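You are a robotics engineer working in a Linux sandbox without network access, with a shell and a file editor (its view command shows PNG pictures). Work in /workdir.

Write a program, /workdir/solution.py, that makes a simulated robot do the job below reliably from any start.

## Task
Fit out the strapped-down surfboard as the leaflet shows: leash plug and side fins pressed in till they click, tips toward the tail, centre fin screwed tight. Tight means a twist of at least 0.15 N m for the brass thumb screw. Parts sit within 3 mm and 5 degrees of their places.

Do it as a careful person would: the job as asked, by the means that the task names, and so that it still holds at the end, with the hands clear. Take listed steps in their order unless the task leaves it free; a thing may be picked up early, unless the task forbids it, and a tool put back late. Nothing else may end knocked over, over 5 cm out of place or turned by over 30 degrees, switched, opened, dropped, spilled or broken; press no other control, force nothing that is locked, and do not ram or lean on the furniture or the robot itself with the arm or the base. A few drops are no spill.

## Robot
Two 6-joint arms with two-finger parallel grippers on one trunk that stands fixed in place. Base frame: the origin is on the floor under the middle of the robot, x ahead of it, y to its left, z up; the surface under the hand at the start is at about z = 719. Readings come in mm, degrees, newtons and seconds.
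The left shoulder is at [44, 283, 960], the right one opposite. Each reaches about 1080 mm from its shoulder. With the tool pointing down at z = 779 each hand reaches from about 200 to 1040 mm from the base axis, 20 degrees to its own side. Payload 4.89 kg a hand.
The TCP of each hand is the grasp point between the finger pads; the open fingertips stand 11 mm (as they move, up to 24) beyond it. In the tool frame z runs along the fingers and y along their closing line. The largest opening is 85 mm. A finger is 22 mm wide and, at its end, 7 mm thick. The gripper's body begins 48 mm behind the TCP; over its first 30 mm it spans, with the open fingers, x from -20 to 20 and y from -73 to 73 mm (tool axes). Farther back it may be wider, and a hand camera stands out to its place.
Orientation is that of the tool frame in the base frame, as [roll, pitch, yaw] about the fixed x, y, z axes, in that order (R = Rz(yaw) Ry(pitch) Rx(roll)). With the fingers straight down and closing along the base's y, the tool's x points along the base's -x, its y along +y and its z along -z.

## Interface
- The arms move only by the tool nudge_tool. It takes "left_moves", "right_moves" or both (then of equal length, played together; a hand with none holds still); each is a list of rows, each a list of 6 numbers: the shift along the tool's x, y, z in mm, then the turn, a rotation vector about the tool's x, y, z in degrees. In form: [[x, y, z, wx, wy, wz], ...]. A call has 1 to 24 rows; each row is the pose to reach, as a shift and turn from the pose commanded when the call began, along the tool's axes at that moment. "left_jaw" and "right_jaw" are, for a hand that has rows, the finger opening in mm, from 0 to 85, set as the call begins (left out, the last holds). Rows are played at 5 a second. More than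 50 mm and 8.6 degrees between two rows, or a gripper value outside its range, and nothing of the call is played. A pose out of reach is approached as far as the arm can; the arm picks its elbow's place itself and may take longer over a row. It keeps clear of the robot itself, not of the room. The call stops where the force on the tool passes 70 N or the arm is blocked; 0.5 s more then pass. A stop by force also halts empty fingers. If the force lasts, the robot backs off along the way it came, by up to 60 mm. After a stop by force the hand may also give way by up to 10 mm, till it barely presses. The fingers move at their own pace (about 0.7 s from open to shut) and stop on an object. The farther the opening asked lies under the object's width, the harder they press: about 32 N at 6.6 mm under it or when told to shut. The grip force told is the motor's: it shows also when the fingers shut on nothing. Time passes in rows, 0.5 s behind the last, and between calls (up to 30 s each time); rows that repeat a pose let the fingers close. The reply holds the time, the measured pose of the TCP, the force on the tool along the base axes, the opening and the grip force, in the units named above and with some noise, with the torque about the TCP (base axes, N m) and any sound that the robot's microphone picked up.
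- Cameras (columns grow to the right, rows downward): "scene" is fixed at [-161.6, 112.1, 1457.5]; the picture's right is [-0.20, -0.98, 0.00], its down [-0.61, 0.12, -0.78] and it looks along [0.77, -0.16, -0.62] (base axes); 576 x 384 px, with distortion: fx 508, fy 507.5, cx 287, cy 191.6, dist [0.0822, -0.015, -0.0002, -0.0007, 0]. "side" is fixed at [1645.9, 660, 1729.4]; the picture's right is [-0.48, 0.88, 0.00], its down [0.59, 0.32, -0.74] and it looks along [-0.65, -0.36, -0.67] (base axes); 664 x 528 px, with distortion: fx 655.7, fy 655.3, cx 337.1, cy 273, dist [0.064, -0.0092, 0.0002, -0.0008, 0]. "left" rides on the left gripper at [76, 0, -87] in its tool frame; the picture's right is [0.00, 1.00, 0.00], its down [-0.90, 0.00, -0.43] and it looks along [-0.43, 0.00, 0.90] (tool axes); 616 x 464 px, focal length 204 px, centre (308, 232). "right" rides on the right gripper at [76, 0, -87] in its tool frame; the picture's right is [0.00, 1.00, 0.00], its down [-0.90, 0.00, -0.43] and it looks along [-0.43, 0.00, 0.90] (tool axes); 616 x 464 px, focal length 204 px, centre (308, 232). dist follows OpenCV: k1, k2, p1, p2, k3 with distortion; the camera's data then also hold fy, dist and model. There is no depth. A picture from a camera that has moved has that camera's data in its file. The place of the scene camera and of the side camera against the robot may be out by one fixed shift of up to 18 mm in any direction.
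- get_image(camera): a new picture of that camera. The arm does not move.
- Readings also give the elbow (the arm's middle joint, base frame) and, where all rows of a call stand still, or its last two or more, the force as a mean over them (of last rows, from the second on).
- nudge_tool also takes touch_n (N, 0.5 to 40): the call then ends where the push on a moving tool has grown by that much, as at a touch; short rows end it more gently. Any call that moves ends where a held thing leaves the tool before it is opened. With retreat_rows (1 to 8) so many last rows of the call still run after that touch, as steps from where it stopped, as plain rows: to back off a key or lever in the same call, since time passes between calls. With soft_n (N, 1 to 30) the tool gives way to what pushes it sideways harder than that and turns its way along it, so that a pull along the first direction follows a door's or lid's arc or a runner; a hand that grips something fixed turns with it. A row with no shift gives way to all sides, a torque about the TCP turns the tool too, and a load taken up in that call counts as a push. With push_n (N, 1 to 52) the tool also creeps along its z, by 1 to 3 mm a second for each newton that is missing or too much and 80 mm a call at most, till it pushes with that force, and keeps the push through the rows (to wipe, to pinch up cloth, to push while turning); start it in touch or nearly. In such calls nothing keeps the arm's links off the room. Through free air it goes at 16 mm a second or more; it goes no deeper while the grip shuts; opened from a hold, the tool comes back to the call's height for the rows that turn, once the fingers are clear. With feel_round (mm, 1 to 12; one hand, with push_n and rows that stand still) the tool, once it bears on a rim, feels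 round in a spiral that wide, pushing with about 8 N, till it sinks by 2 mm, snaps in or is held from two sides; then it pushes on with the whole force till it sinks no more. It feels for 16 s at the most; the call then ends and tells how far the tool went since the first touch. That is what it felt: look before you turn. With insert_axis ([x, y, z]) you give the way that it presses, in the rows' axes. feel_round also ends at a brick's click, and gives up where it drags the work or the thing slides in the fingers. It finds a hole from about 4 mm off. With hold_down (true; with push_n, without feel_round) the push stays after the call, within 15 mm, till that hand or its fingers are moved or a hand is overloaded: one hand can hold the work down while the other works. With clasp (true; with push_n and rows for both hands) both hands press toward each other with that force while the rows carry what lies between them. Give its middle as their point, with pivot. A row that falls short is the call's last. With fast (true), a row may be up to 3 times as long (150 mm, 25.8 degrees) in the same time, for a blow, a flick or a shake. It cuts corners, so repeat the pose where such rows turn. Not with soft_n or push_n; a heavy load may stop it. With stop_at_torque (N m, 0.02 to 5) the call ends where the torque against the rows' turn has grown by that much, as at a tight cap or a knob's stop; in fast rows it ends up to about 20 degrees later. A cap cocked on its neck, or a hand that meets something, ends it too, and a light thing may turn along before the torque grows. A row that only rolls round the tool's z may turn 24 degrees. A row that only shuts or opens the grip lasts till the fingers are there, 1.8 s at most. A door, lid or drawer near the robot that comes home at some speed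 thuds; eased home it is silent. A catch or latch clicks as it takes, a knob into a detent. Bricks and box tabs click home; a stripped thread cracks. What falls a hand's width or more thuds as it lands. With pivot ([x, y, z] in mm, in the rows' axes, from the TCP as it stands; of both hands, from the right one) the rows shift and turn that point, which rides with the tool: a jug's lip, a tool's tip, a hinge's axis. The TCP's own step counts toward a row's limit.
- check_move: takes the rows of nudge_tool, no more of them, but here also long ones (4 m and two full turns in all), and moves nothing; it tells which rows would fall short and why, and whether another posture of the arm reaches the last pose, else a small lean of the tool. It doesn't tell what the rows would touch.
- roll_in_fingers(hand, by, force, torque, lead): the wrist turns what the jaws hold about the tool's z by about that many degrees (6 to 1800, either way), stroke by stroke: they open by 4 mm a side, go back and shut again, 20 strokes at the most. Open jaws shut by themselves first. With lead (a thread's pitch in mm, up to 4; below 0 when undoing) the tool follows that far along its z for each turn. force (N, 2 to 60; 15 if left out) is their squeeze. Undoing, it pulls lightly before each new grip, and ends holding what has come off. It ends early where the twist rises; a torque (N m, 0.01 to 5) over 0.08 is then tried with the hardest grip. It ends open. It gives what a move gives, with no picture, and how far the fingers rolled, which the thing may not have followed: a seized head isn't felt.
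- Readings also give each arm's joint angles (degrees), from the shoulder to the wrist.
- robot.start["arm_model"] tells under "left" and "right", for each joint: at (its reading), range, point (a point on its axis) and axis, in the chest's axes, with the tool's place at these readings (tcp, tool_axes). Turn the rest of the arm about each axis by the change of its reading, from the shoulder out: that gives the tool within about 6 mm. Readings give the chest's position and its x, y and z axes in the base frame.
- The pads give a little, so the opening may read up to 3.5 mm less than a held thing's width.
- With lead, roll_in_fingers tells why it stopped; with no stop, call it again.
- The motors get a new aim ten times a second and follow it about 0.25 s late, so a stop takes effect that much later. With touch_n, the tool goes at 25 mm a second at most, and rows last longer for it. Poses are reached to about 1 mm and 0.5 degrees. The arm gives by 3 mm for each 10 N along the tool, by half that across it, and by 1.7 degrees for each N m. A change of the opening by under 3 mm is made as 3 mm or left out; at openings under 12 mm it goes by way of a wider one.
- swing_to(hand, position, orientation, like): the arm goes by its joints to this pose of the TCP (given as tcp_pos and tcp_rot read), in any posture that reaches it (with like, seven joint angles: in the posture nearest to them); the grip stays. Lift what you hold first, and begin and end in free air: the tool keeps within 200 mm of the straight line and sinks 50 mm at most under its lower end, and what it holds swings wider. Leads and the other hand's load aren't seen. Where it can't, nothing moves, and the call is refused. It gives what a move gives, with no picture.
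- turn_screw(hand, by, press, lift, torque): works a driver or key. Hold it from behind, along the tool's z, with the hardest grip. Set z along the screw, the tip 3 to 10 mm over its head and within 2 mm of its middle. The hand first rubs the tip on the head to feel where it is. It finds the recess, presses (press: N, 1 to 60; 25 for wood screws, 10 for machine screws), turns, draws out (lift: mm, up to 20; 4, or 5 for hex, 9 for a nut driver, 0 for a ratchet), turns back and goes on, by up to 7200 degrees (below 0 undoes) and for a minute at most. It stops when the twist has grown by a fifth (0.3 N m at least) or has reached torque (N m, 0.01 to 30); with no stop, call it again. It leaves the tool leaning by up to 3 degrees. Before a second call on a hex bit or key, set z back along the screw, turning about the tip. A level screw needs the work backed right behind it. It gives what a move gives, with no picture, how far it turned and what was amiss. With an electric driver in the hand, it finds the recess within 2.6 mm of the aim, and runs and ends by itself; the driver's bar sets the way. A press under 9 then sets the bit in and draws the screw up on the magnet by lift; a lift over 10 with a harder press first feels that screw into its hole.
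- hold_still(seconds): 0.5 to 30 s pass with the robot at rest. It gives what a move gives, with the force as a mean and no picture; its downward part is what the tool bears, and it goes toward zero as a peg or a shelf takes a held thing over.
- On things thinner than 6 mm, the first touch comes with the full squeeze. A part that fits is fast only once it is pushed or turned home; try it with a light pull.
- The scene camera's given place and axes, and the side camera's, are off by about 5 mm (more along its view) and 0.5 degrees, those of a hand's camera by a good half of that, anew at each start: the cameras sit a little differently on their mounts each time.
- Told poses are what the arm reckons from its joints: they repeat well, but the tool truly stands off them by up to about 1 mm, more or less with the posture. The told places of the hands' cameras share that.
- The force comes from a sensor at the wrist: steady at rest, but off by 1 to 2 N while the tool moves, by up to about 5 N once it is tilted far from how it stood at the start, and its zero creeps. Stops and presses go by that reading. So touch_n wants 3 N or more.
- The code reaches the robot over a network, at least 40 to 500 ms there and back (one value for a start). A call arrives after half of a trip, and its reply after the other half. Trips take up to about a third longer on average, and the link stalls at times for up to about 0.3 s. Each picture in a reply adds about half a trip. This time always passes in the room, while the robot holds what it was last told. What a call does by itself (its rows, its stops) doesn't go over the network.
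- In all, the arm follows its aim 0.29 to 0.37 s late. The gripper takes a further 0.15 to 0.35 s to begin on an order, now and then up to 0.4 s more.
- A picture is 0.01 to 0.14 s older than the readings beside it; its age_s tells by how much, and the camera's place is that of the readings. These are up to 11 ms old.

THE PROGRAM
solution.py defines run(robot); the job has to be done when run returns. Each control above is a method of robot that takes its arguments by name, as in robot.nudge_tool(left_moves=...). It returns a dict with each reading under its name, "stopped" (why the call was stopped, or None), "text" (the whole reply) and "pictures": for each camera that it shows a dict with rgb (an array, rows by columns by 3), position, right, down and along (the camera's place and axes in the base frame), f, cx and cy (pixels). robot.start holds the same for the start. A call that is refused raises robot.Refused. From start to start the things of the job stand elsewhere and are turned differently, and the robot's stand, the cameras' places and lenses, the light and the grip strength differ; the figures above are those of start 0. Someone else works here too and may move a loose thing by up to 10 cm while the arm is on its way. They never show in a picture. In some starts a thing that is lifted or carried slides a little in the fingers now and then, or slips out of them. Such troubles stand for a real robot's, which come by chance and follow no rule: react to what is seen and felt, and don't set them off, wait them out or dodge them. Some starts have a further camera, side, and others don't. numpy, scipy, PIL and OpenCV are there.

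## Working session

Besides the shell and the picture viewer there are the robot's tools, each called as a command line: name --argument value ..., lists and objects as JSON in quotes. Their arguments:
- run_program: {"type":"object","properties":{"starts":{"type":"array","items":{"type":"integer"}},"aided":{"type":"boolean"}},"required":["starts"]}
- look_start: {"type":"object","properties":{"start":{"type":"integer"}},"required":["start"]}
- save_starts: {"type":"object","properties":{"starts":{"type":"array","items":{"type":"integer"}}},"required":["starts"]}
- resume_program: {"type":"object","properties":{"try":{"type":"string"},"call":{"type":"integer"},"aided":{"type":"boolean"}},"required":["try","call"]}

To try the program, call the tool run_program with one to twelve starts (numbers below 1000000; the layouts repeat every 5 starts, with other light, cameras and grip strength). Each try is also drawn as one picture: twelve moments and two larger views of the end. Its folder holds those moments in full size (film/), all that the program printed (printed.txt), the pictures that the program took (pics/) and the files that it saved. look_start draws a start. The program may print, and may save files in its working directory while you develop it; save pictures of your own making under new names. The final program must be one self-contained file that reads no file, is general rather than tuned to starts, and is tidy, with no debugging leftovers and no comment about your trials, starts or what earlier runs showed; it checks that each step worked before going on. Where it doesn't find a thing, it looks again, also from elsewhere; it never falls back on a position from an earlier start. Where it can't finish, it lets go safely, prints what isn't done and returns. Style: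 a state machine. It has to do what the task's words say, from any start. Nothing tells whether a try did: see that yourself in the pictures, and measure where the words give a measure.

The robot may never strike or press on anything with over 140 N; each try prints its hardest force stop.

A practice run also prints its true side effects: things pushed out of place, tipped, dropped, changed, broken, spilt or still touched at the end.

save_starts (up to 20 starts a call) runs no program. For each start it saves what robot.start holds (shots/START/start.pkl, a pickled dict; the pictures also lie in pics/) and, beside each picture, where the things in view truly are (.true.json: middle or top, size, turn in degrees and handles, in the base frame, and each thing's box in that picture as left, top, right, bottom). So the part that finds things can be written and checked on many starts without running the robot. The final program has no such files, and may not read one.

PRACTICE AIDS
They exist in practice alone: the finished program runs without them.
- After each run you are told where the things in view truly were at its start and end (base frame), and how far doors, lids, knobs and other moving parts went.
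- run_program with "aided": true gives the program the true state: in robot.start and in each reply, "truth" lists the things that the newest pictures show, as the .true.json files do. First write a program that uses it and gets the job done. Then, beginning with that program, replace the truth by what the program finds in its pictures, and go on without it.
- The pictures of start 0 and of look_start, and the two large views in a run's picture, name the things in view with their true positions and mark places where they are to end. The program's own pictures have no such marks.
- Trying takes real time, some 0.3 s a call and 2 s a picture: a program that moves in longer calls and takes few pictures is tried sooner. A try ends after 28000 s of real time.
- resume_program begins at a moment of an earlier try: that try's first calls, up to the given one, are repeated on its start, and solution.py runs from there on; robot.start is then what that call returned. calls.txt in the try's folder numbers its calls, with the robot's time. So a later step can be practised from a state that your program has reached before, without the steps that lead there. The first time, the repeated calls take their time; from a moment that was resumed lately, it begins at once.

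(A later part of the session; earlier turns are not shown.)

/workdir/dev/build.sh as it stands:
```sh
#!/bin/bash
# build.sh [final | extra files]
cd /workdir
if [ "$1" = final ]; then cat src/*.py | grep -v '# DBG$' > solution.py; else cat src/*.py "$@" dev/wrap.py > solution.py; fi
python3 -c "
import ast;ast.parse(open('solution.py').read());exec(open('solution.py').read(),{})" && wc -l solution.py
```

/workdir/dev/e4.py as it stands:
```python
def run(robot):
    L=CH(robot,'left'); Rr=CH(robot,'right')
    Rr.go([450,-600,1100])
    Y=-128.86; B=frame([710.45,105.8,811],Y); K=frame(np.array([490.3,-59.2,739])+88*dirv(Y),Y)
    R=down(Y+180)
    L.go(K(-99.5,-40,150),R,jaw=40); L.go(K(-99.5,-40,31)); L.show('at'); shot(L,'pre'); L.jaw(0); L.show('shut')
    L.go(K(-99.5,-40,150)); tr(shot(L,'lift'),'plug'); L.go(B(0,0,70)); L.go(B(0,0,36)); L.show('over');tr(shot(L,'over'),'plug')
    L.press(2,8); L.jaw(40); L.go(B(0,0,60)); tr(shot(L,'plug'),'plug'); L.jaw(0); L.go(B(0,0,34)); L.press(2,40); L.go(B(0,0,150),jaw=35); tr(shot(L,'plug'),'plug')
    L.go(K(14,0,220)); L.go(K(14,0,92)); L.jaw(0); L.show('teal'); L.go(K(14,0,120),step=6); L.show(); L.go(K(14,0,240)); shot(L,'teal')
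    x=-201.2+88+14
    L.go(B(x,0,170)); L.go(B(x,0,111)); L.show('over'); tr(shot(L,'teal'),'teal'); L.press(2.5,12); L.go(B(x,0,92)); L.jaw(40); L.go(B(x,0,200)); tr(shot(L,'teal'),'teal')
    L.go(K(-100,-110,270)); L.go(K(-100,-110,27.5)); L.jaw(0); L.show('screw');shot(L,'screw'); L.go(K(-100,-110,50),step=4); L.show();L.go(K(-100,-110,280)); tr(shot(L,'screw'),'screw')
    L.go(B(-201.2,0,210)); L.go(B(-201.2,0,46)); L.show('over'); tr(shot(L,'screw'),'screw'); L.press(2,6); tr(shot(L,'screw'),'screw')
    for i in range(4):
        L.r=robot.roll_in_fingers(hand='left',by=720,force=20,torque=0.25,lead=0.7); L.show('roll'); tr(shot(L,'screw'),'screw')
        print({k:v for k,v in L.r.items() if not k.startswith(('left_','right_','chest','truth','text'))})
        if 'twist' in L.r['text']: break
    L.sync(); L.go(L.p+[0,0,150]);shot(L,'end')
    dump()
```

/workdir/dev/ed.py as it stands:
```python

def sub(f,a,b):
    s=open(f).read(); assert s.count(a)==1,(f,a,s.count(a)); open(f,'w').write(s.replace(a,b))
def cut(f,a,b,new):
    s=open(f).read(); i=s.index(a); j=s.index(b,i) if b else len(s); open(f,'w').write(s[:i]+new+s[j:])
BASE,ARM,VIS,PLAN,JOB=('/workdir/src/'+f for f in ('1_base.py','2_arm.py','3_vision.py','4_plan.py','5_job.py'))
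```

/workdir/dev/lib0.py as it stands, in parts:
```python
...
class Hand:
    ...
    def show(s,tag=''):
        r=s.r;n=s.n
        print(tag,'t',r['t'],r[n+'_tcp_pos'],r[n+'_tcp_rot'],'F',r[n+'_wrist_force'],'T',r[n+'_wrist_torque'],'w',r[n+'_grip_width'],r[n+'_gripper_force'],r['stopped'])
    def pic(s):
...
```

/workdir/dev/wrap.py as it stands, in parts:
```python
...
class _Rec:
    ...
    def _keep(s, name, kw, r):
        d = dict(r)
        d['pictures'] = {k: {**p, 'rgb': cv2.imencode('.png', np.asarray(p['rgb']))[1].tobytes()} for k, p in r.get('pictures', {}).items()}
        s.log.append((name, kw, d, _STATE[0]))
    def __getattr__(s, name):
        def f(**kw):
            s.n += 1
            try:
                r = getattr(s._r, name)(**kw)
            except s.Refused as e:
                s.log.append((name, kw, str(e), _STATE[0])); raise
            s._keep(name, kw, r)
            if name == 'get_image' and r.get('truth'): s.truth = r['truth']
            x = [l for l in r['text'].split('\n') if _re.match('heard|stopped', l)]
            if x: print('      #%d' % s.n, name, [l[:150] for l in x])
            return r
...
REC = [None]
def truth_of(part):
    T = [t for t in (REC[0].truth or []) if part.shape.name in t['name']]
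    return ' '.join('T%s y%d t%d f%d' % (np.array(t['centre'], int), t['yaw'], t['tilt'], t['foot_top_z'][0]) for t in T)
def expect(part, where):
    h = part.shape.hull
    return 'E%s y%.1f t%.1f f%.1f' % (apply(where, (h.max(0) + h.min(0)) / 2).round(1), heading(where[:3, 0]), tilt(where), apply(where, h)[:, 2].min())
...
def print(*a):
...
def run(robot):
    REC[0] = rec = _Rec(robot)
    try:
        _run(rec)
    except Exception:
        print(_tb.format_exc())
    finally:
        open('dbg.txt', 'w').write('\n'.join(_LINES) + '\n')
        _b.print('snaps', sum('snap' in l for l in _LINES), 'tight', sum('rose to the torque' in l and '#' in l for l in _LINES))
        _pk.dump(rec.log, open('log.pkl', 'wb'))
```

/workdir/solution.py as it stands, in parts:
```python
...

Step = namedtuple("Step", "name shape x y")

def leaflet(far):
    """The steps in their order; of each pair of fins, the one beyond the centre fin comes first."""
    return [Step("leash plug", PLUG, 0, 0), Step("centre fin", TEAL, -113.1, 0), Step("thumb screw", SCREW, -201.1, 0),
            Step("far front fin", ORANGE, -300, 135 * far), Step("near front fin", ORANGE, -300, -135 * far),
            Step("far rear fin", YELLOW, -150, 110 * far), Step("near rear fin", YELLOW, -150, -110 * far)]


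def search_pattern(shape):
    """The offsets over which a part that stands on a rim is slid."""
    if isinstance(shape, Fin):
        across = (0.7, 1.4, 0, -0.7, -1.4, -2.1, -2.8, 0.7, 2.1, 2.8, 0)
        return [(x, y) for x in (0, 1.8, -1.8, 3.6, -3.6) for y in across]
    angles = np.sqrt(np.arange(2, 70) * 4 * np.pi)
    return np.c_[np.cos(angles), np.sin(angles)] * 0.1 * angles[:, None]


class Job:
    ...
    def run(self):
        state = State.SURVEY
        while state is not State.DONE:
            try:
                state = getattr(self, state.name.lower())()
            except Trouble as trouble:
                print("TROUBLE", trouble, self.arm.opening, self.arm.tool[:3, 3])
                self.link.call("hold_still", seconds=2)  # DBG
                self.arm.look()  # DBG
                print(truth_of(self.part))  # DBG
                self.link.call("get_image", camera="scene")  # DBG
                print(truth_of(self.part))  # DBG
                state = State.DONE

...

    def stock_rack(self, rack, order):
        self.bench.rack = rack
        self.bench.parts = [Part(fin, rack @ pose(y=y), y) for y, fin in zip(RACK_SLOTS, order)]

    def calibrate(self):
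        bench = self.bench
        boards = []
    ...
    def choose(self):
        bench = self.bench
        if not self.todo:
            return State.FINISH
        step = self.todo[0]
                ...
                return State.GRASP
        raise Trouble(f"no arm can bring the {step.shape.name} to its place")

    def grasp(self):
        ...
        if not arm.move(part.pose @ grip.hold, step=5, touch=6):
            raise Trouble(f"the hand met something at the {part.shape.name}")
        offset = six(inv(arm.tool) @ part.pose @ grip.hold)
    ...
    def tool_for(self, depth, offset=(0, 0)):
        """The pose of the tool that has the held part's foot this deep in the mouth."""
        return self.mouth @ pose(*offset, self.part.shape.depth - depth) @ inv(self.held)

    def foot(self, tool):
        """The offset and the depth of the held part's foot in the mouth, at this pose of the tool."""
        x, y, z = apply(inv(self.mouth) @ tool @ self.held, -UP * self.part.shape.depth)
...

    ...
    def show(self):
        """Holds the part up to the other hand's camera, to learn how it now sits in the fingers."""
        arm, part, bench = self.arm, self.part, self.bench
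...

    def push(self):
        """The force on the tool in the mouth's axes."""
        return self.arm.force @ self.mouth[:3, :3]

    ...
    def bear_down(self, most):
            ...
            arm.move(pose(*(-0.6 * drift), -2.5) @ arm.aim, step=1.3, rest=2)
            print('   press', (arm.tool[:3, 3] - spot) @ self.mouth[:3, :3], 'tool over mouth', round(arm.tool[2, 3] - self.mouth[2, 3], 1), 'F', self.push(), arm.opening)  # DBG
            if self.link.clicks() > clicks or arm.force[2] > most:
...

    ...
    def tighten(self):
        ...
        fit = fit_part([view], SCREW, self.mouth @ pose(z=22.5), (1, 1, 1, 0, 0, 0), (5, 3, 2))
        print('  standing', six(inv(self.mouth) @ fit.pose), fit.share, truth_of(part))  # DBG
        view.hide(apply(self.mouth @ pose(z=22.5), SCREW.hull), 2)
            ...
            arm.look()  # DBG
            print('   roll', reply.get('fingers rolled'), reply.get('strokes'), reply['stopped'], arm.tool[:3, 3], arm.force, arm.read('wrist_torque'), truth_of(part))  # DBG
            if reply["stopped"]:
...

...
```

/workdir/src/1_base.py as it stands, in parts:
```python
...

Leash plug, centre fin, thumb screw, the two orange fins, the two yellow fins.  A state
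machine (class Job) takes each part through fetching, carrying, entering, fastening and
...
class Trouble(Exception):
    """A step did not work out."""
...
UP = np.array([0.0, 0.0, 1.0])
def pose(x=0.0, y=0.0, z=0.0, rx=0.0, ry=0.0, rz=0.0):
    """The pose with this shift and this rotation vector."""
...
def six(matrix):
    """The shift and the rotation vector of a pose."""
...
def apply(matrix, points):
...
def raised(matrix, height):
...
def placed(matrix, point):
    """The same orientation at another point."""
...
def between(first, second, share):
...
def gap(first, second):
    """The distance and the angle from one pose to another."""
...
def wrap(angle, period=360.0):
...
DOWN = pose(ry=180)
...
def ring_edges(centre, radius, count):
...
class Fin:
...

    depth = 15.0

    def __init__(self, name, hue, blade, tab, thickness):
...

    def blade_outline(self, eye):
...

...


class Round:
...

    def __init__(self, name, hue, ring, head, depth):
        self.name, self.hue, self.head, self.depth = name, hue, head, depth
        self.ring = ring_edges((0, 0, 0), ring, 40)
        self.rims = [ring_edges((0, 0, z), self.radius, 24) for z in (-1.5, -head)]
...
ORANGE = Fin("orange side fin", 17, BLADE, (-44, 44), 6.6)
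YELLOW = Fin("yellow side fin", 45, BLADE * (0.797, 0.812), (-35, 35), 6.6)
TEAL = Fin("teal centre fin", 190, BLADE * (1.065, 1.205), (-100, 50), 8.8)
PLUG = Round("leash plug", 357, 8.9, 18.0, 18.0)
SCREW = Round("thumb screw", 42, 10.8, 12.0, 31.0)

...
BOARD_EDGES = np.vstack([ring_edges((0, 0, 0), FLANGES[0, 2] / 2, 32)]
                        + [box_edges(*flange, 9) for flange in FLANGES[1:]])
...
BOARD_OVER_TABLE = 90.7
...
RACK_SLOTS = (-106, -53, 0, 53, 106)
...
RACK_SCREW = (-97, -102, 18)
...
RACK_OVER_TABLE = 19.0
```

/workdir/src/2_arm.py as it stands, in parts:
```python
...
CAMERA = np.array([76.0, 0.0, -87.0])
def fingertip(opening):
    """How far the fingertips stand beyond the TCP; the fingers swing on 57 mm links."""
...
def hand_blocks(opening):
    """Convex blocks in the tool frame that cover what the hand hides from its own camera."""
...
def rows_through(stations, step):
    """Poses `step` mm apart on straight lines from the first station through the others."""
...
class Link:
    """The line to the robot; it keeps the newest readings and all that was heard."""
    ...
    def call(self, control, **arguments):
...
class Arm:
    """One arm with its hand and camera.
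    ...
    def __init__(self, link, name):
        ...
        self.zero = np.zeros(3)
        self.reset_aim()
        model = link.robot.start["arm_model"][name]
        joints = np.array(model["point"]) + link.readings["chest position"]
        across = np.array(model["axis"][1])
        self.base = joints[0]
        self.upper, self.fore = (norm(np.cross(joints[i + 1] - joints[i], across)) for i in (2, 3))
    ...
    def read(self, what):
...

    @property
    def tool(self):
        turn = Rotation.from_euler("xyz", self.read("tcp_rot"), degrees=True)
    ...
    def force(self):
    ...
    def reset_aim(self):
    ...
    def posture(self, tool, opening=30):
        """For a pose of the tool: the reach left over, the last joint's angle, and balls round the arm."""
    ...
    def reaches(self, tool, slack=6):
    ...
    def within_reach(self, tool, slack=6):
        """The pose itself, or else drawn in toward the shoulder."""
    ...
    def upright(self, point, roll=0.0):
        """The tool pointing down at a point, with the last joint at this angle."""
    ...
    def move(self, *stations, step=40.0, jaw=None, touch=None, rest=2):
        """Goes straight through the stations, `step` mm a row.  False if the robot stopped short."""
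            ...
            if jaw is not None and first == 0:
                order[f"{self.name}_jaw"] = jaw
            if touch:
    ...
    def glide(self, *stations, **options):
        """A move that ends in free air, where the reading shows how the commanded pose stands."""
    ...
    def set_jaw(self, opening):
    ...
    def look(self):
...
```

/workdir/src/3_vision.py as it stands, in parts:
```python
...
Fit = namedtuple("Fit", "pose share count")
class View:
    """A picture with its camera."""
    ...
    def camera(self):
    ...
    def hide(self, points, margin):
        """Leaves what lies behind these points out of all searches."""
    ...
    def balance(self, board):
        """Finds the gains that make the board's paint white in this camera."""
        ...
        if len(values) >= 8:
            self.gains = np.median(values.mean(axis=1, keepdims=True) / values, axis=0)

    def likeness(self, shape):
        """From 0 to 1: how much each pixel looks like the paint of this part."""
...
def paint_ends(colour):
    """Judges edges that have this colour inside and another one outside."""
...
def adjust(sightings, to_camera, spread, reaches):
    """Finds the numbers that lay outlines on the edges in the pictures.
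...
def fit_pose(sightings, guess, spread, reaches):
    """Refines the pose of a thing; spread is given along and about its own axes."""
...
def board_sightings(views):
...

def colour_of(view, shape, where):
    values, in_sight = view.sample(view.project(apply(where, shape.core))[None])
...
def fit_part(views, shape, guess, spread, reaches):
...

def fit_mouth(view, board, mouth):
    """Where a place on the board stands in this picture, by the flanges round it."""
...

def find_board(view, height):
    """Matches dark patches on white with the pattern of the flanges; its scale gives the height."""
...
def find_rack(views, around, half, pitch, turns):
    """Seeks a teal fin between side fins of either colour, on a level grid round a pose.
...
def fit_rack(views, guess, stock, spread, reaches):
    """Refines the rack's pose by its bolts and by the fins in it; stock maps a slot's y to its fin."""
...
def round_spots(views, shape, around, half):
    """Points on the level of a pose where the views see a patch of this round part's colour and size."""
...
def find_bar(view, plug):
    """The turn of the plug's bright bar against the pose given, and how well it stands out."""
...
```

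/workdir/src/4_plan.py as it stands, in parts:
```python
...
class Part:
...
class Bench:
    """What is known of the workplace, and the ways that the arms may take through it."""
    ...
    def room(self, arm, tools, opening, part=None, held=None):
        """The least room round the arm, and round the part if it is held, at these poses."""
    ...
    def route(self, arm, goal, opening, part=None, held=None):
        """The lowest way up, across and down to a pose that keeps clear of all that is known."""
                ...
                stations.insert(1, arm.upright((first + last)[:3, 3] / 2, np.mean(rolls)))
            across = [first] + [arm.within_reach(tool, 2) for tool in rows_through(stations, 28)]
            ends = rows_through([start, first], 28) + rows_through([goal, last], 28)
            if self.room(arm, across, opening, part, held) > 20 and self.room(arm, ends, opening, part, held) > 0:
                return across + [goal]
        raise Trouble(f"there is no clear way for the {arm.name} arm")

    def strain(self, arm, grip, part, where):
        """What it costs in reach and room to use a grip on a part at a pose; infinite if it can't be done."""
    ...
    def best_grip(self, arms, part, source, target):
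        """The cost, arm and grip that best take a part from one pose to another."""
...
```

```bash
cd /workdir && cp -r src /tmp/src_v011 && cat > /tmp/e.py <<'E'
exec(open('/workdir/dev/ed.py').read())
# ---- arm
sub(ARM,'order[f"{self.name}_jaw"] = jaw','order[f"{self.name}_jaw"] = min(jaw, 85)')
sub(ARM,'''                    self.reset_aim()
                return False
''','''                    self.reset_aim()
                if "left the tool" in stopped:
                    raise Trouble(f"the part slipped out of the {self.name} hand")
                return False
''')
# ---- vision
cut(VIS,'def fit_mouth','def find_board','''def board_near(view, board, place):
    """The board's pose as this picture shows it round a place on it, if enough flanges are in sight."""
    point = place[:3, 3]
    outline = BOARD_EDGES - [point, (0, 0, 0), (0, 0, 0)]
    outline = outline[norm(outline[:, 0], axis=1) < 130]
    fit = fit_pose([(view, outline, dark_to_light)], board @ pose(*point), (1.5, 1.5, 0.7, 0, 0, 0.3), (4, 2, 2))
    print('  board near', six(inv(board @ pose(*point)) @ fit.pose), round(fit.share, 2), fit.count)  # DBG
    return fit.pose @ pose(*-point) if fit.share > 0.6 and fit.count > 25 else board


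''')
# ---- plan
sub(PLAN,'''    def strain(self, arm''','''    def lookout(self, arm, point, asides, lowest):
        """The lowest free pose from which the hand's camera sees a point, from so far across the board."""
        for height, aside, turn in itertools.product(range(lowest, 400, 30), asides, (0, 90, -90)):
            tool = placed(self.board, point) @ pose(0, aside * self.far_side, height, rz=turn) @ pose(x=25) @ DOWN
            if arm.reaches(tool, 12) and self.room(arm, [tool], 85) > 25:
                return tool
        raise Trouble(f"the {arm.name} hand finds no place to look from")

    def strain(self, arm''')
cut(PLAN,'''            across = [first] +''','''        raise Trouble(f"there is no clear''','''            across = [first] + [arm.within_reach(tool, 2) for tool in rows_through(stations, 28)]
            ends = rows_through([start, first], 28)[1:] + rows_through([goal, last], 28)
            if self.room(arm, across, opening, part, held) > 20 and self.room(arm, ends, opening, part, held) > 0:
                return across + [goal]
''')
E
python3 /tmp/e.py; cat > src/5_job.py <<'E'


# ------------------------------------------------------------------------- state machine

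class State(Enum):
    SURVEY = auto()
    CALIBRATE = auto()
    STUDY_RACK = auto()
    CHOOSE = auto()
    LOCATE = auto()
    GRASP = auto()
    CARRY = auto()
    SHOW = auto()
    ENTER = auto()
    PRESS_FIN = auto()
    PRESS_PLUG = auto()
    TIGHTEN = auto()
    INSPECT = auto()
    RECOVER = auto()
    SEARCH = auto()
    GIVE_UP = auto()
    FINISH = auto()
    DONE = auto()


Step = namedtuple("Step", "name shape x y")
FASTENING = {PLUG: State.PRESS_PLUG, SCREW: State.TIGHTEN}
SETBACKS_PER_STEP = 8


def leaflet(far):
    """The steps in their order; of each pair of fins, the one beyond the centre fin comes first."""
    return [Step("leash plug", PLUG, 0, 0), Step("centre fin", TEAL, -113.1, 0), Step("thumb screw", SCREW, -201.1, 0),
            Step("far front fin", ORANGE, -300, 135 * far), Step("near front fin", ORANGE, -300, -135 * far),
            Step("far rear fin", YELLOW, -150, 110 * far), Step("near rear fin", YELLOW, -150, -110 * far)]


def search_pattern(shape):
    """The offsets over which a part that stands on a rim is slid."""
    if isinstance(shape, Fin):
        across = (0.7, 1.4, 0, -0.7, -1.4, -2.1, -2.8, 0.7, 2.1, 2.8, 0)
        return [(x, y) for x in (0, 1.8, -1.8) for y in across]
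    angles = np.sqrt(np.arange(2, 70) * 4 * np.pi)
    return np.c_[np.cos(angles), np.sin(angles)] * 0.1 * angles[:, None]


class Job:
    """Each state is the method of its name; it returns the next state or raises Trouble."""

    def __init__(self, robot):
        self.link = Link(robot)
        self.arms = [Arm(self.link, name) for name in ("left", "right")]
        self.bench = None
        self.todo = leaflet(1)
        self.setbacks = 0
        self.arm = self.part = self.grip = None
        self.place = None   # where the part is to go, in the board's frame
        self.mouth = None   # the same in the base frame, as the working hand's camera sees it
        self.held = None    # the part's pose in the tool frame

    def run(self):
        state = State.SURVEY
        while state is not State.DONE:
            try:
                state = getattr(self, state.name.lower())()
            except Trouble as trouble:
                print(f"{state.name}: {trouble}")
                state = self.after_trouble_in(state)
        print("Not done: " + ", ".join(step.name for step in self.todo) if self.todo else "All parts are fitted.")

    def after_trouble_in(self, state):
        self.setbacks += 1
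        if state is State.FINISH:
            return State.DONE
        if state is State.GIVE_UP:
            return State.FINISH
        if self.setbacks > SETBACKS_PER_STEP:
            return State.GIVE_UP
        return state if self.part is None else State.RECOVER

    # ---- moves that several states share

    def other(self, arm):
        return self.arms[1 - self.arms.index(arm)]

    def travel(self, arm, goal, jaw):
        arm.glide(*self.bench.route(arm, goal, max(jaw, arm.opening)), jaw=jaw)

    def park(self, arm):
        rest = arm.upright(arm.base + (390, arm.side * 180, 140))
        if gap(arm.aim, rest)[0] > 20:
            self.travel(arm, rest, arm.opening)

    def look_from(self, arm, tool, jaw=85):
        self.park(self.other(arm))
        self.travel(arm, tool, jaw)
        return arm.look()

    def holding(self):
        return self.held is not None and self.grip.width[0] < self.arm.opening < self.grip.width[1]

    def check_hold(self):
        if not self.holding():
            raise Trouble(f"the {self.part.shape.name} is not in the fingers")

    def bring(self, tool):
        """Carries the held part to a pose of the tool."""
        self.arm.glide(*self.bench.route(self.arm, tool, self.arm.opening, self.part, self.held), step=30)
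        self.check_hold()

    def let_go(self):
        arm = self.arm
        self.held = None
        arm.set_jaw(self.grip.opening)
        arm.glide(arm.within_reach(arm.aim @ pose(z=-self.grip.run_in), 1), step=12)

    def tool_for(self, depth, offset=(0, 0)):
        """The pose of the tool that has the held part's foot this deep in the mouth."""
        return self.mouth @ pose(*offset, self.part.shape.depth - depth) @ inv(self.held)

    def foot(self, tool):
        """The offset and the depth of the held part's foot in the mouth, at this pose of the tool."""
        x, y, z = apply(inv(self.mouth) @ tool @ self.held, -UP * self.part.shape.depth)
        return np.array([x, y]), -z

    def push(self):
        """The force on the tool in the mouth's axes."""
        return self.arm.force @ self.mouth[:3, :3]

    def bear_down(self, enough):
        """Presses harder step by step, keeping the tool over one spot, till enough() or 50 N; then eases off."""
        arm = self.arm
        spot = arm.tool[:3, 3]
        for _ in range(30):
            drift = (arm.tool[:3, 3] - spot)[:2] * (arm.force[2] > 6)
            arm.move(pose(*(-0.6 * drift), -2.5) @ arm.aim, step=1.3)
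            print('   press', (arm.tool[:3, 3] - spot) @ self.mouth[:3, :3], 'tool over mouth', round(arm.tool[2, 3] - self.mouth[2, 3], 1), 'F', self.push(), arm.opening)  # DBG
            done = enough()
            if done or arm.force[2] > 50:
                break
        arm.move(placed(arm.aim, (*spot[:2], arm.tool[2, 3])), step=4)
        return done

    # ---- finding the work

    def survey(self):
        """Finds the board and the rack roughly, in the first pictures or else from other places."""
        arms = {arm.name: arm for arm in self.arms}
        pictures = self.link.robot.start["pictures"]
        if self.setbacks:
            for arm in self.arms:
                out = (380 + 90 * (self.setbacks % 3), arm.side * (-80 + 160 * (self.setbacks % 2)), 220)
                tool = arm.upright(arm.base + out)
                arm.glide(raised(arm.aim, max(0, tool[2, 3] - arm.aim[2, 3])), tool)
            pictures = {name: self.link.call("get_image", camera=name)["pictures"][name] for name in pictures}
        views = [View(picture, arms.get(name)) for name, picture in pictures.items()]
        fits = [fit for fit in (find_board(view, self.arms[0].base[2] - 150) for view in views) if fit]
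        if not fits:
            raise Trouble("the board's fin boxes are not in sight")
        bench = Bench(max(fits, key=lambda fit: fit.count).pose)
        for view in views:
            view.balance(bench.board)
        around = bench.board @ pose(100, 0, RACK_OVER_TABLE - BOARD_OVER_TABLE)
        rack, order, score = find_rack(views, around, 450, 6, range(-180, 180, 10))
        print('survey', len(fits), score, six(inv(bench.board) @ rack))  # DBG
        if score < 0.15:
            raise Trouble("the rack of fins is not in sight")
        bench.stock_rack(rack, order)
        self.bench, self.todo = bench, leaflet(bench.far_side)
        return State.CALIBRATE

    def calibrate(self):
        """Finds each hand camera's true seat, and the board's pose, from views of the flanges."""
        bench = self.bench
        boards = []
        for arm in sorted(self.arms, key=lambda arm: -norm(arm.base - bench.rack[:3, 3])):
            over = apply(bench.board, (-140 + 10 * self.setbacks, -30 * bench.far_side, 170 + 5 * self.setbacks))
            middle = arm.within_reach(placed(DOWN, over), 35)[:3, 3]
            tools = [arm.upright(middle - UP * drop, roll)
                     for drop, roll in ((0, -50), (0, 120), (115, 120), (115, 30), (115, -60))]
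            tools += [arm.upright(middle - UP * 170) @ pose(rx=lean) @ pose(z=-130) for lean in (-28, 28)]
            views = [self.look_from(arm, arm.within_reach(tool, 15)) for tool in tools]
            first = find_board(views[0], bench.board[2, 3]) or find_board(views[1], bench.board[2, 3])
            mount, fit = fit_mount(views, first.pose if first else bench.board)
            print(arm.name, six(mount).round(2), round(fit.share, 2), fit.count, six(fit.pose).round(2))  # DBG
            if fit.share < 0.8 or fit.count < 600:
                raise Trouble(f"the {arm.name} camera's views of the board do not agree")
            arm.mount, arm.calibrated, bench.board = mount, True, fit.pose
            arm.gains = views[1].balance(bench.board)
            boards.append(fit.pose)
        bench.board = between(*boards, 0.5)
        return State.STUDY_RACK

    def study_rack(self):
        """Finds the rack, its fins, the plug and the screw from close above."""
        bench = self.bench
        arm = min(self.arms, key=lambda arm: norm(arm.base - bench.rack[:3, 3]))
        around = placed(bench.board, (*bench.rack[:2, 3], bench.table + RACK_OVER_TABLE))
        tools = [around @ pose(-20 - 10 * self.setbacks, y, 190 + 15 * self.setbacks) @ DOWN for y in (-120, 0, 110)]
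        views = [self.look_from(arm, arm.within_reach(tool, 15)) for tool in tools]
        rack, order, score = find_rack(views, around, 90 + 30 * self.setbacks, 3, range(-180, 180, 4))
        fit = fit_rack(views, rack, dict(zip(RACK_SLOTS, order)), (6, 6, 0.3, 0, 0, 2), (7, 4, 2))
        print(arm.name, 'rack', score, six(inv(rack) @ fit.pose), fit.share, six(inv(bench.board) @ fit.pose))  # DBG
        if score < 0.15 or fit.share < 0.55:
            raise Trouble("the fins in the rack are not made out")
        bench.stock_rack(fit.pose, order)
        for shape in (PLUG, SCREW):
            spots = [*round_spots(views, shape, bench.rack @ pose(z=17), 220), apply(bench.rack, RACK_SCREW)]
            fits = [fit_part(views, shape, placed(bench.rack, spot), (4, 4, 1, 0, 0, 0), (5, 3, 2)) for spot in spots]
            print(shape.name, [round(fit.share, 2) for fit in fits])  # DBG
            fit = fits[0] if shape is PLUG else fits[-1]
            bench.parts.append(Part(shape, fit.pose))
        self.setbacks = 0
        return State.CHOOSE

    # ---- fetching

    def choose(self):
        """Picks the part, the arm, the grip and the place for the next move."""
        bench = self.bench
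        if not self.todo:
            return State.FINISH
        step = self.todo[0]
        parts = [part for part in bench.parts if part.shape is step.shape and not part.fitted]
        for y in (step.y, -step.y):
            self.place = pose(step.x, y)
            target = bench.board @ self.place @ pose(z=max(0, step.shape.depth - 15) + 9 * (step.shape is PLUG))
            plans = [(*bench.best_grip(self.arms, part, part.pose, target), part) for part in parts]
            cost, self.arm, self.grip, self.part = min(plans, key=lambda plan: plan[0])
            if cost < np.inf:
                print(step.name, self.arm.name, 'cost', cost, 'slot', self.part.slot, 'final', self.final)  # DBG
                return State.LOCATE
        raise Trouble(f"no arm can bring the {step.shape.name} to its place")

    @property
    def final(self):
        """Whether the part goes to its own place, not to one from which it is taken anew."""
        return np.allclose(self.place[:2, 3], (self.todo[0].x, self.todo[0].y))

    def locate(self):
        """Brings the open hand up to the part and sees where that is now."""
        arm, grip, part, bench = self.arm, self.grip, self.part, self.bench
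        ready = grip.hold @ pose(z=-grip.run_in)
        if isinstance(part.shape, Round):
            views = []
            for tool in (ready @ pose(x=-15, z=-65), ready):
                views.append(self.look_from(arm, arm.within_reach(part.pose @ tool, 1), grip.opening))
                fit = fit_part(views, part.shape, part.pose, (3, 3, 0.7, 0, 0, 0), (5, 3, 2))
                print('  located', six(inv(part.pose) @ fit.pose), round(fit.share, 2), fit.pose[:3, 3], truth_of(part))  # DBG
                if fit.share < 0.6:
                    raise Trouble(f"the {part.shape.name} is no longer where it was")
                part.pose = fit.pose
            if part.shape is PLUG:
                part.pose = part.pose @ pose(rz=find_bar(views[0], part.pose)[0])
        else:
            view = self.look_from(arm, part.pose @ ready, grip.opening)
            if part.slot is not None:
                stock = {other.slot: other.shape for other in bench.parts if other.slot is not None}
                fit = fit_rack([view], bench.rack, stock, (1, 1, 0.3, 0, 0, 0.2), (3, 2))
                print('  located', six(inv(part.pose) @ fit.pose @ pose(y=part.slot)), round(fit.share, 2), fit.count)  # DBG
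                part.pose = fit.pose @ pose(y=part.slot)
        return State.GRASP

    def grasp(self):
        """Shuts the fingers on the part and lifts it clear."""
        arm, grip, part = self.arm, self.grip, self.part
        if not arm.move(part.pose @ grip.hold, step=5, touch=6):
            raise Trouble(f"the hand met something at the {part.shape.name}")
        offset = six(inv(arm.tool) @ part.pose @ grip.hold)
        arm.set_jaw(0)
        print('  shut', arm.opening, arm.read('gripper_force'), arm.force, six(inv(arm.aim) @ arm.tool))  # DBG
        self.held = pose(*(offset * (1, 0, 1, 0, 1, 0))) @ inv(grip.hold)
        self.check_hold()
        part.slot = None
        arm.glide(raised(arm.aim, 26), step=4)
        return State.CARRY

    def carry(self):
        """Brings the part over its mouth, and sees where exactly that is."""
        arm, part, bench = self.arm, self.part, self.bench
        self.mouth = bench.board @ self.place
        self.bring(arm.within_reach(self.tool_for(-40), 2))
        arm.glide(self.tool_for(-20), step=5, touch=5)
        view = arm.look()
        self.check_hold()
        if self.grip.opening > 80:
            fit = fit_part([view], part.shape, arm.tool @ self.held, (3, 1, 2, 0.5, 4, 0.3), (8, 4, 2))
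            print('  in hand', six(inv(arm.tool @ self.held) @ fit.pose), round(fit.share, 2))  # DBG
            self.held = inv(arm.tool) @ fit.pose
        print('  expect', expect(part, arm.tool @ self.held), arm.opening, truth_of(part, arm.tool @ self.held))  # DBG
        view.hide(apply(arm.tool @ self.held, part.shape.hull), 2)
        self.mouth = board_near(view, bench.board, self.place) @ self.place
        if part.shape is SCREW:
            fit = fit_pose([(view, ring_edges((0, 0, -0.7), 2.3, 24), any_edge)], self.mouth, (1, 0.5, 0, 0, 0, 0), (3, 2))
            print('  hole', six(inv(self.mouth) @ fit.pose), round(fit.share, 2), fit.count)  # DBG
            self.mouth = fit.pose
        return State.ENTER

    def show(self):
        """Holds the part up to the other hand's camera, to learn how it now sits in the fingers."""
        arm, part, helper = self.arm, self.part, self.other(self.arm)
        arm.glide(arm.within_reach(raised(arm.aim, 26), 1), step=5)
        self.bring(placed(DOWN, np.array([arm.base[0] + 470, 0, self.bench.table + 400])))
        middle = apply(arm.tool @ self.held, part.shape.hull).mean(axis=0)
        eye = middle + (-20, 225 * helper.side, 60)
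        self.travel(helper, placed(DOWN @ pose(rx=50 * helper.side), eye) @ pose(*-CAMERA), 85)
        view = helper.look()
        for block in hand_blocks(arm.opening):
            view.hide(apply(arm.tool, block), 2)
        self.park(helper)
        fit = fit_part([view], part.shape, arm.tool @ self.held, (8, 0, 8, 0, 8, 0), (18, 12, 6, 3, 2))
        print('  shown', six(inv(arm.tool @ self.held) @ fit.pose), round(fit.share, 2), fit.count, expect(part, fit.pose), truth_of(part, fit.pose))  # DBG
        if fit.share < 0.5:
            raise Trouble(f"the {part.shape.name} is not made out in the fingers")
        self.held = inv(arm.tool) @ fit.pose
        return State.CARRY

    # ---- fitting

    def enter(self):
        """Lowers the part's foot into the mouth; where it meets the rim, it is slid about till it sinks."""
        arm, shape = self.arm, self.part.shape
        arm.move(self.tool_for(-2), step=2, touch=4)
        offsets = iter(search_pattern(shape))
        offset, depth, rim = np.zeros(2), self.foot(arm.aim)[1], 0.0
        while True:
            arm.move(self.tool_for(depth, offset), step=1.2, rest=3)
            self.check_hold()
            (at, sunk), push = self.foot(arm.tool), self.push()
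            print('   aim', np.array(offset), round(depth, 1), 'at', at, round(sunk, 1), 'F', push)  # DBG
            walled_in = norm(push[:2]) > 2.5 + 1.2 * abs(push[2])
            if sunk - rim > shape.entry or walled_in:
                break
            if push[2] < 2.2 and depth < 12:
                depth += 1.5
                continue
            rim, offset = min(rim, sunk), next(offsets, None)
            if offset is None or rim < (-2.5 if isinstance(shape, Fin) else -12):
                raise Trouble(f"the {shape.name} does not go in")
            depth -= 0.3 * (push[2] - 4)
        self.mouth = self.mouth @ pose(*(at + 0.2 * push[:2]))
        arm.move(self.tool_for(depth), rest=3)
        if isinstance(shape, Fin):
            return State.PRESS_FIN
        if shape is PLUG:
            turn, contrast = find_bar(arm.look(), arm.tool @ self.held @ pose(z=rim))
            print('  bar', turn, contrast, truth_of(self.part))  # DBG
            arm.move(arm.aim @ self.held @ pose(rz=-turn) @ inv(self.held), step=3)
        self.part.pose = arm.tool @ self.held
        self.let_go()
        return FASTENING[shape]

    def press_fin(self):
        """Presses a side fin till it clicks and the centre fin till it bottoms; one that moves on is only stood in."""
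        shape, clicks = self.part.shape, self.link.clicks()
        needed = 1 if self.final and shape is not TEAL else 0
        least = 12 if self.final else 1.5
        self.arm.move(self.tool_for(11), step=2, touch=5, rest=3)
        print('   deep', self.foot(self.arm.tool), self.push())  # DBG
        if not self.bear_down(lambda: self.link.clicks() >= clicks + needed and self.arm.force[2] > least):
            raise Trouble(f"the {shape.name} did not go home")
        self.part.pose = raised(self.bench.board @ self.place, 0 if self.final else 1.2)
        self.let_go()
        return State.INSPECT

    def stand_over(self, height):
        """Sets the hand that reaches best upright over the plug or screw, and checks that it stands in its mouth."""
        part, bench = self.part, self.bench
        self.place = pose(*self.place[:3, 3])
        tool = bench.board @ self.place @ pose(z=fingertip(36) + height + 10) @ DOWN
        self.arm = max(self.arms, key=lambda arm: min(8, arm.posture(tool).slack) + (arm is self.arm))
        view = self.look_from(self.arm, tool, 36)
        fit = fit_part([view], part.shape, raised(bench.board @ self.place, height), (1, 1, 2, 0, 0, 0), (6, 3, 2))
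        print('  standing', six(inv(bench.board @ self.place) @ fit.pose), fit.share, find_bar(view, fit.pose), truth_of(part))  # DBG
        if fit.share < 0.5:
            raise Trouble(f"the {part.shape.name} does not stand in its place")
        view.hide(apply(fit.pose, part.shape.hull), 2)
        self.mouth = board_near(view, bench.board, self.place) @ self.place

    def press_plug(self):
        """Presses the plug with the shut fingers till it clicks and lies low."""
        self.stand_over(14)
        arm, clicks = self.arm, self.link.clicks()
        arm.set_jaw(0)
        arm.move(self.mouth @ pose(z=fingertip(0) - 3) @ DOWN, step=2, touch=3)
        home = self.mouth[2, 3] + PLUG.seated + fingertip(0)
        clicked = self.bear_down(lambda: self.link.clicks() > clicks and arm.force[2] > 20)
        proud = arm.tool[2, 3] - home
        print('   clicked', clicked, 'proud', proud)  # DBG
        arm.glide(raised(arm.aim, 40), step=10)
        if proud > 2:
            raise Trouble("the leash plug did not go home")
        self.part.pose = raised(self.mouth, PLUG.seated)
        return State.INSPECT

    def tighten(self):
        """Rolls the screw in the fingers till the twist is well over what counts as tight."""
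        self.stand_over(22.5)
        arm = self.arm
        arm.glide(self.mouth @ pose(z=fingertip(24) + 14) @ DOWN, step=4, touch=5)
        for _ in range(6):
            stopped = self.link.call("roll_in_fingers", hand=arm.name, by=720, force=20, torque=0.25, lead=0.4)["stopped"]
            print('   roll', self.link.readings.get('fingers rolled'), stopped, arm.tool[:3, 3] - self.mouth[:3, 3], arm.force)  # DBG
            if stopped:
                break
        arm.reset_aim()
        arm.glide(arm.within_reach(raised(arm.aim, 25), 1), step=8)
        if "rose to the torque" not in str(stopped):
            raise Trouble("the thumb screw did not come tight")
        self.part.pose = raised(self.mouth, SCREW.seated)
        return State.INSPECT

    def inspect(self):
        """Looks at the part from aside, and from the other side if need be, to see that it sits in its place."""
        bench, part, shape = self.bench, self.part, self.part.shape
        aside = 125 if isinstance(shape, Fin) else 75
        inward = -1 if self.place[1, 3] * bench.far_side >= 0 else 1
        for side in (inward, -inward):
            tool = bench.lookout(self.arm, part.pose[:3, 3], (side * aside, -side * aside), 60)
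            view = self.look_from(self.arm, tool, 30)
            seat = raised(board_near(view, bench.board, self.place) @ self.place, shape.seated)
            fit = fit_seated(view, shape, seat)
            distance, angle = gap(seat, fit.pose)
            print('  seated', shape.name, six(inv(seat) @ fit.pose), round(fit.share, 2), fit.count, six(inv(seat) @ tool)[:3], truth_of(part, seat))  # DBG
            if fit.share > 0.5 and distance < (3 if self.final else 5) and angle < 4:
                break
        else:
            raise Trouble(f"the {shape.name} is not seen in its place")
        if self.final:
            part.fitted, self.setbacks = True, 0
            self.todo.pop(0)
        return State.CHOOSE

    # ---- setbacks and the end

    def recover(self):
        """Frees the hand after a setback, and has the part looked at anew, in the fingers or where it lies."""
        self.link.call("hold_still", seconds=2)
        for arm in self.arms:
            arm.reset_aim()
        if self.holding():
            return State.SHOW
        if self.held is not None:
            self.part.pose = self.arm.tool @ self.held
        self.let_go()
        return State.SEARCH

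    def search(self):
        bench, part = self.bench, self.part
        if part in bench.parts:
            bench.parts.remove(part)
        point = np.array([*part.pose[:2, 3], bench.board[2, 3]])
        print('Lost at', part.shape.name, apply(inv(bench.board), part.pose[:3, 3]))  # DBG
        for aside in (-90, 0, 70):
            self.look_from(self.arm, self.arm.within_reach(placed(bench.board, point) @ pose(25, aside * bench.far_side, 210) @ DOWN, 15))
        for t in REC[0].truth or []:  # DBG
            if part.shape.name in t['name']: print('Lies', apply(inv(bench.board), t['centre']), t['yaw'], t['tilt'], np.array(t['foot_top_z']) - bench.board[2, 3])  # DBG
        for arm in self.arms:  # DBG
            self.park(arm)  # DBG
        self.link.call("get_image", camera="scene")  # DBG
        self.todo.pop(0)  # DBG
        return State.CHOOSE

    def give_up(self):
        """Lowers what is still held till it rests on the bare table, and lets go."""
        if self.held is not None:
            if self.holding():
                spot = self.bench.board @ pose(140, 0, -BOARD_OVER_TABLE)
                self.arm.glide(self.arm.within_reach(raised(self.arm.aim, 26), 1), step=5)
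                self.bring(raised(spot, 70) @ inv(self.held))
                self.arm.move(spot @ inv(self.held), step=4, touch=4)
            self.let_go()
        return State.FINISH

    def finish(self):
        """Takes both hands clear of the work."""
        for arm in self.arms if self.bench else ():
            self.park(arm)
        return State.DONE


def run(robot):
    Job(robot).run()
E
cat > /tmp/e.py <<'E'
exec(open('/workdir/dev/ed.py').read())
sub(BASE,'''    depth = 15.0
''','''    depth, entry, seated = 15.0, 6.0, 0.0
''')
sub(BASE,'''    def __init__(self, name, hue, ring, head, depth):
        self.name, self.hue, self.head, self.depth = name, hue, head, depth
''','''    def __init__(self, name, hue, ring, head, depth, entry, seated):
        self.name, self.hue, self.head = name, hue, head
        self.depth, self.entry, self.seated = depth, entry, seated
''')
sub(BASE,'357, 8.9, 18.0, 18.0)','357, 8.9, 18.0, 18.0, 2.8, 2.2)')
sub(BASE,'42, 10.8, 12.0, 31.0)','42, 10.8, 12.0, 31.0, 4.0, 18.5)')
sub(VIS,'''            self.gains = np.median(values.mean(axis=1, keepdims=True) / values, axis=0)
''','''            self.gains = np.median(values.mean(axis=1, keepdims=True) / values, axis=0)
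        return self.gains
''')
sub(VIS,'''def colour_of(''','''def fit_mount(views, guess):
    """How a hand's camera truly sits on its mount, and the level pose of the board that the views show."""
    found, share, count = adjust(
        board_sightings(views), lambda x, view: inv(view.told @ pose(*x[:6])) @ guess @ pose(*x[6:]),
        (3, 3, 4, 0.5, 0.5, 0.5, 8, 8, 8, 0.1, 0.1, 2), (14, 8, 4, 2, 2))
    return pose(*found[:6]), Fit(guess @ pose(*found[6:9], rz=found[11]), share, count)


def colour_of(''')
sub(VIS,'''def board_near(''','''def fit_seated(view, shape, seat):
    """How a part stands in its seat, which leaves it little play but in height."""
    if isinstance(shape, Round):
        return fit_part([view], shape, seat, (0.4, 0.4, 3, 0, 0, 0), (6, 3, 2))
    outline = shape.blade_outline(apply(inv(seat), view.camera[:3, 3]))
    return fit_pose([(view, outline, paint_ends(colour_of(view, shape, seat)))], seat, (2, 0.3, 3, 0.3, 3, 0), (6, 3, 2))


def board_near(''')
sub(PLAN,'''    @property
    def table(self):''','''    def stock_rack(self, rack, order):
        self.rack = rack
        self.parts = [Part(fin, rack @ pose(y=y), y) for y, fin in zip(RACK_SLOTS, order)]

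    @property
    def table(self):''')
W='/workdir/dev/wrap.py'
cut(W,'def truth_of','def expect','''def truth_of(part, near=None):
    T = [t for t in (REC[0].truth or []) if part.shape.name in t['name']]
    if near is not None and T: T = [min(T, key=lambda t: norm(np.array(t['centre']) - apply(near, part.shape.hull).mean(0)))]
    return ' '.join('T%s y%d t%d f%d' % (np.array(t['centre'], int), t['yaw'], t['tilt'], t['foot_top_z'][0]) for t in T)
''')
E
python3 /tmp/e.py; dev/build.sh
```

```text
1398 solution.py
```

run_program --starts '[14,15,16,17,18,19]' --aided true

```text
start 14: the program ran to its end; ended at 696 s after 258 calls; force stops 0; side effects: none; picture: runs/012_start14/film.png
truly, at the start (base frame, mm): teal centre fin middle [462.0, -69.0, 797.0], turned -121.0 degrees; orange side fin middle [406.0, -59.0, 786.0], turned -121.0 degrees; orange side fin middle [543.0, -140.0, 786.0], turned -121.0 degrees; yellow side fin middle [362.0, -30.0, 775.0], turned -121.0 degrees; yellow side fin middle [498.0, -111.0, 775.0], turned -121.0 degrees; brass thumb screw middle [419.0, 59.0, 739.0], turned -121.0 degrees; red leash plug middle [456.0, 25.0, 745.0], turned -123.0 degrees
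truly, at the end (base frame, mm): teal centre fin middle [760.0, 298.0, 868.0], turned -121.0 degrees; orange side fin middle [962.0, 373.0, 858.0], turned -121.0 degrees; orange side fin middle [729.0, 511.0, 858.0], turned -121.0 degrees; yellow side fin middle [865.0, 259.0, 847.0], turned -121.0 degrees; yellow side fin middle [675.0, 371.0, 847.0], turned -121.0 degrees; brass thumb screw middle [801.0, 367.0, 811.0], turned -123.0 degrees; red leash plug middle [698.0, 194.0, 802.0], turned -116.0 degrees; truck hanger middle [249.0, -749.0, 798.0], turned -121.0 degrees; leaflet middle [574.0, -884.0, 851.0], turned -121.0 degrees
All parts are fitted.
snaps 5 tight 1

start 15: the program ran to its end; ended at 707 s after 258 calls; force stops 0; side effects: none; picture: runs/012_start15/film.png
truly, at the start (base frame, mm): teal centre fin middle [439.0, -121.0, 798.0], turned -129.0 degrees; orange side fin middle [386.0, -103.0, 787.0], turned -129.0 degrees; orange side fin middle [510.0, -203.0, 787.0], turned -129.0 degrees; yellow side fin middle [346.0, -68.0, 776.0], turned -129.0 degrees; yellow side fin middle [470.0, -168.0, 776.0], turned -129.0 degrees; brass thumb screw middle [415.0, 11.0, 741.0], turned -129.0 degrees; red leash plug middle [465.0, -30.0, 746.0], turned -133.0 degrees; leaflet middle [791.0, -195.0, 852.0], turned -130.0 degrees
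truly, at the end (base frame, mm): teal centre fin middle [787.0, 200.0, 869.0], turned -129.0 degrees; orange side fin middle [997.0, 246.0, 859.0], turned -129.0 degrees; orange side fin middle [786.0, 415.0, 859.0], turned -129.0 degrees; yellow side fin middle [885.0, 147.0, 848.0], turned -129.0 degrees; yellow side fin middle [713.0, 285.0, 848.0], turned -129.0 degrees; brass thumb screw middle [837.0, 262.0, 813.0], turned -128.0 degrees; red leash plug middle [710.0, 106.0, 803.0], turned -128.0 degrees
All parts are fitted.
snaps 5 tight 1

start 16: the program ran to its end; ended at 728 s after 250 calls; force stops 0; side effects: none; picture: runs/012_start16/film.png
truly, at the start (base frame, mm): teal centre fin middle [485.0, -61.0, 794.0], turned -122.0 degrees; orange side fin middle [429.0, -50.0, 783.0], turned -122.0 degrees; orange side fin middle [564.0, -134.0, 783.0], turned -122.0 degrees; yellow side fin middle [386.0, -20.0, 773.0], turned -122.0 degrees; yellow side fin middle [521.0, -104.0, 773.0], turned -122.0 degrees; brass thumb screw middle [444.0, 67.0, 737.0], turned -122.0 degrees; red leash plug middle [494.0, 32.0, 743.0], turned -117.0 degrees; leaflet middle [876.0, -130.0, 848.0], turned -108.0 degrees
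truly, at the end (base frame, mm): teal centre fin middle [791.0, 299.0, 866.0], turned -122.0 degrees; orange side fin middle [994.0, 370.0, 855.0], turned -122.0 degrees; orange side fin middle [765.0, 513.0, 855.0], turned -122.0 degrees; yellow side fin middle [894.0, 258.0, 845.0], turned -122.0 degrees; yellow side fin middle [708.0, 374.0, 845.0], turned -122.0 degrees; brass thumb screw middle [833.0, 367.0, 809.0], turned -135.0 degrees; red leash plug middle [496.0, 37.0, 743.0], turned -108.0 degrees; truck hanger middle [258.0, -737.0, 795.0], turned -122.0 degrees; leaflet middle [580.0, -878.0, 848.0], turned -122.0 degrees
      #51 nudge_tool ['stopped in row 5 (left hand): the held thing left the tool; the commanded pose is now the measured one']
CARRY: the part slipped out of the left hand
Lost at leash plug [225.44 -95.83  58.5 ]
Lies [ 257.28 -112.05  -62.91] -108.0 0 [-71.91 -53.91]
All parts are fitted.
snaps 4 tight 1

start 17: the program ran to its end; ended at 773 s after 283 calls; force stops 0; side effects: none; picture: runs/012_start17/film.png
truly, at the start (base frame, mm): teal centre fin middle [708.0, -456.0, 804.0], turned -99.0 degrees; orange side fin middle [653.0, -467.0, 793.0], turned -99.0 degrees; orange side fin middle [810.0, -492.0, 793.0], turned -99.0 degrees; yellow side fin middle [601.0, -457.0, 782.0], turned -99.0 degrees; yellow side fin middle [758.0, -481.0, 782.0], turned -99.0 degrees; brass thumb screw middle [621.0, -354.0, 746.0], turned -99.0 degrees; red leash plug middle [678.0, -368.0, 752.0], turned -101.0 degrees
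truly, at the end (base frame, mm): teal centre fin middle [848.0, -4.0, 875.0], turned -99.0 degrees; orange side fin middle [1007.0, 140.0, 865.0], turned -99.0 degrees; orange side fin middle [741.0, 182.0, 865.0], turned -99.0 degrees; yellow side fin middle [960.0, -2.0, 854.0], turned -99.0 degrees; yellow side fin middle [743.0, 32.0, 854.0], turned -99.0 degrees; brass thumb screw middle [861.0, 75.0, 818.0], turned -99.0 degrees; red leash plug middle [830.0, -124.0, 809.0], turned -100.0 degrees
All parts are fitted.
snaps 5 tight 1

start 18: the program ran to its end; ended at 779 s after 289 calls; force stops 0; side effects: none; picture: runs/012_start18/film.png
truly, at the start (base frame, mm): teal centre fin middle [665.0, -516.0, 801.0], turned -104.0 degrees; orange side fin middle [608.0, -522.0, 790.0], turned -104.0 degrees; orange side fin middle [763.0, -560.0, 790.0], turned -104.0 degrees; yellow side fin middle [557.0, -507.0, 779.0], turned -104.0 degrees; yellow side fin middle [712.0, -545.0, 779.0], turned -104.0 degrees; brass thumb screw middle [586.0, -406.0, 743.0], turned -104.0 degrees; red leash plug middle [645.0, -427.0, 749.0], turned -110.0 degrees
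truly, at the end (base frame, mm): teal centre fin middle [844.0, -78.0, 872.0], turned -104.0 degrees; orange side fin middle [1015.0, 52.0, 862.0], turned -104.0 degrees; orange side fin middle [753.0, 117.0, 862.0], turned -104.0 degrees; yellow side fin middle [955.0, -85.0, 851.0], turned -104.0 degrees; yellow side fin middle [742.0, -32.0, 851.0], turned -104.0 degrees; brass thumb screw middle [863.0, 0.0, 815.0], turned -107.0 degrees; red leash plug middle [815.0, -196.0, 806.0], turned -104.0 degrees
INSPECT: the left hand finds no place to look from
Lost at orange side fin [-300.  135.    0.]
Lies [-287.77  135.22   50.33] -104.0 0 [-13.67 113.33]
Lies [366.67  36.43 -21.67] -104.0 0 [-85.67  41.33]
All parts are fitted.
snaps 5 tight 1

start 19: the program ran to its end; ended at 688 s after 236 calls; force stops 0; side effects: none; picture: runs/012_start19/film.png
truly, at the start (base frame, mm): teal centre fin middle [462.0, -69.0, 797.0], turned -121.0 degrees; orange side fin middle [406.0, -59.0, 786.0], turned -121.0 degrees; orange side fin middle [543.0, -140.0, 786.0], turned -121.0 degrees; yellow side fin middle [362.0, -30.0, 775.0], turned -121.0 degrees; yellow side fin middle [498.0, -111.0, 775.0], turned -121.0 degrees; brass thumb screw middle [419.0, 59.0, 739.0], turned -121.0 degrees; red leash plug middle [456.0, 25.0, 745.0], turned -123.0 degrees; leaflet middle [903.0, -42.0, 851.0], turned -106.0 degrees
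truly, at the end (base frame, mm): teal centre fin middle [760.0, 298.0, 868.0], turned -121.0 degrees; orange side fin middle [770.0, 240.0, 872.0], turned -121.0 degrees; orange side fin middle [729.0, 511.0, 858.0], turned -121.0 degrees; yellow side fin middle [864.0, 259.0, 847.0], turned -121.0 degrees; yellow side fin middle [675.0, 371.0, 847.0], turned -121.0 degrees; brass thumb screw middle [801.0, 367.0, 811.0], turned -123.0 degrees; red leash plug middle [669.0, 156.0, 727.0], turned -146.0 degrees; truck hanger middle [249.0, -749.0, 798.0], turned -121.0 degrees; leaflet middle [574.0, -884.0, 851.0], turned -121.0 degrees
      #51 nudge_tool ['heard: thud', 'stopped in row 15 (left hand): the held thing left the tool; the commanded pose is now the measured one']
CARRY: the part slipped out of the left hand
Lost at leash plug [ 1.6  -1.09 58.26]
Lies [ 47.54  -5.32 -81.58] -146.0 180 [-90.58 -72.58]
      #134 nudge_tool ['heard: thud', 'stopped in row 5 (left hand): the held thing left the tool; the commanded pose is now the measured one']
CARRY: the part slipped out of the left hand
Lost at orange side fin [-159.91   63.87  180.18]
Lies [-76.15  38.94  63.42] -121.0 0 [ -0.58 126.42]
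Lies [366.48  36.68 -22.58] -121.0 0 [-86.58  40.42]
All parts are fitted.
snaps 3 tight 1
```

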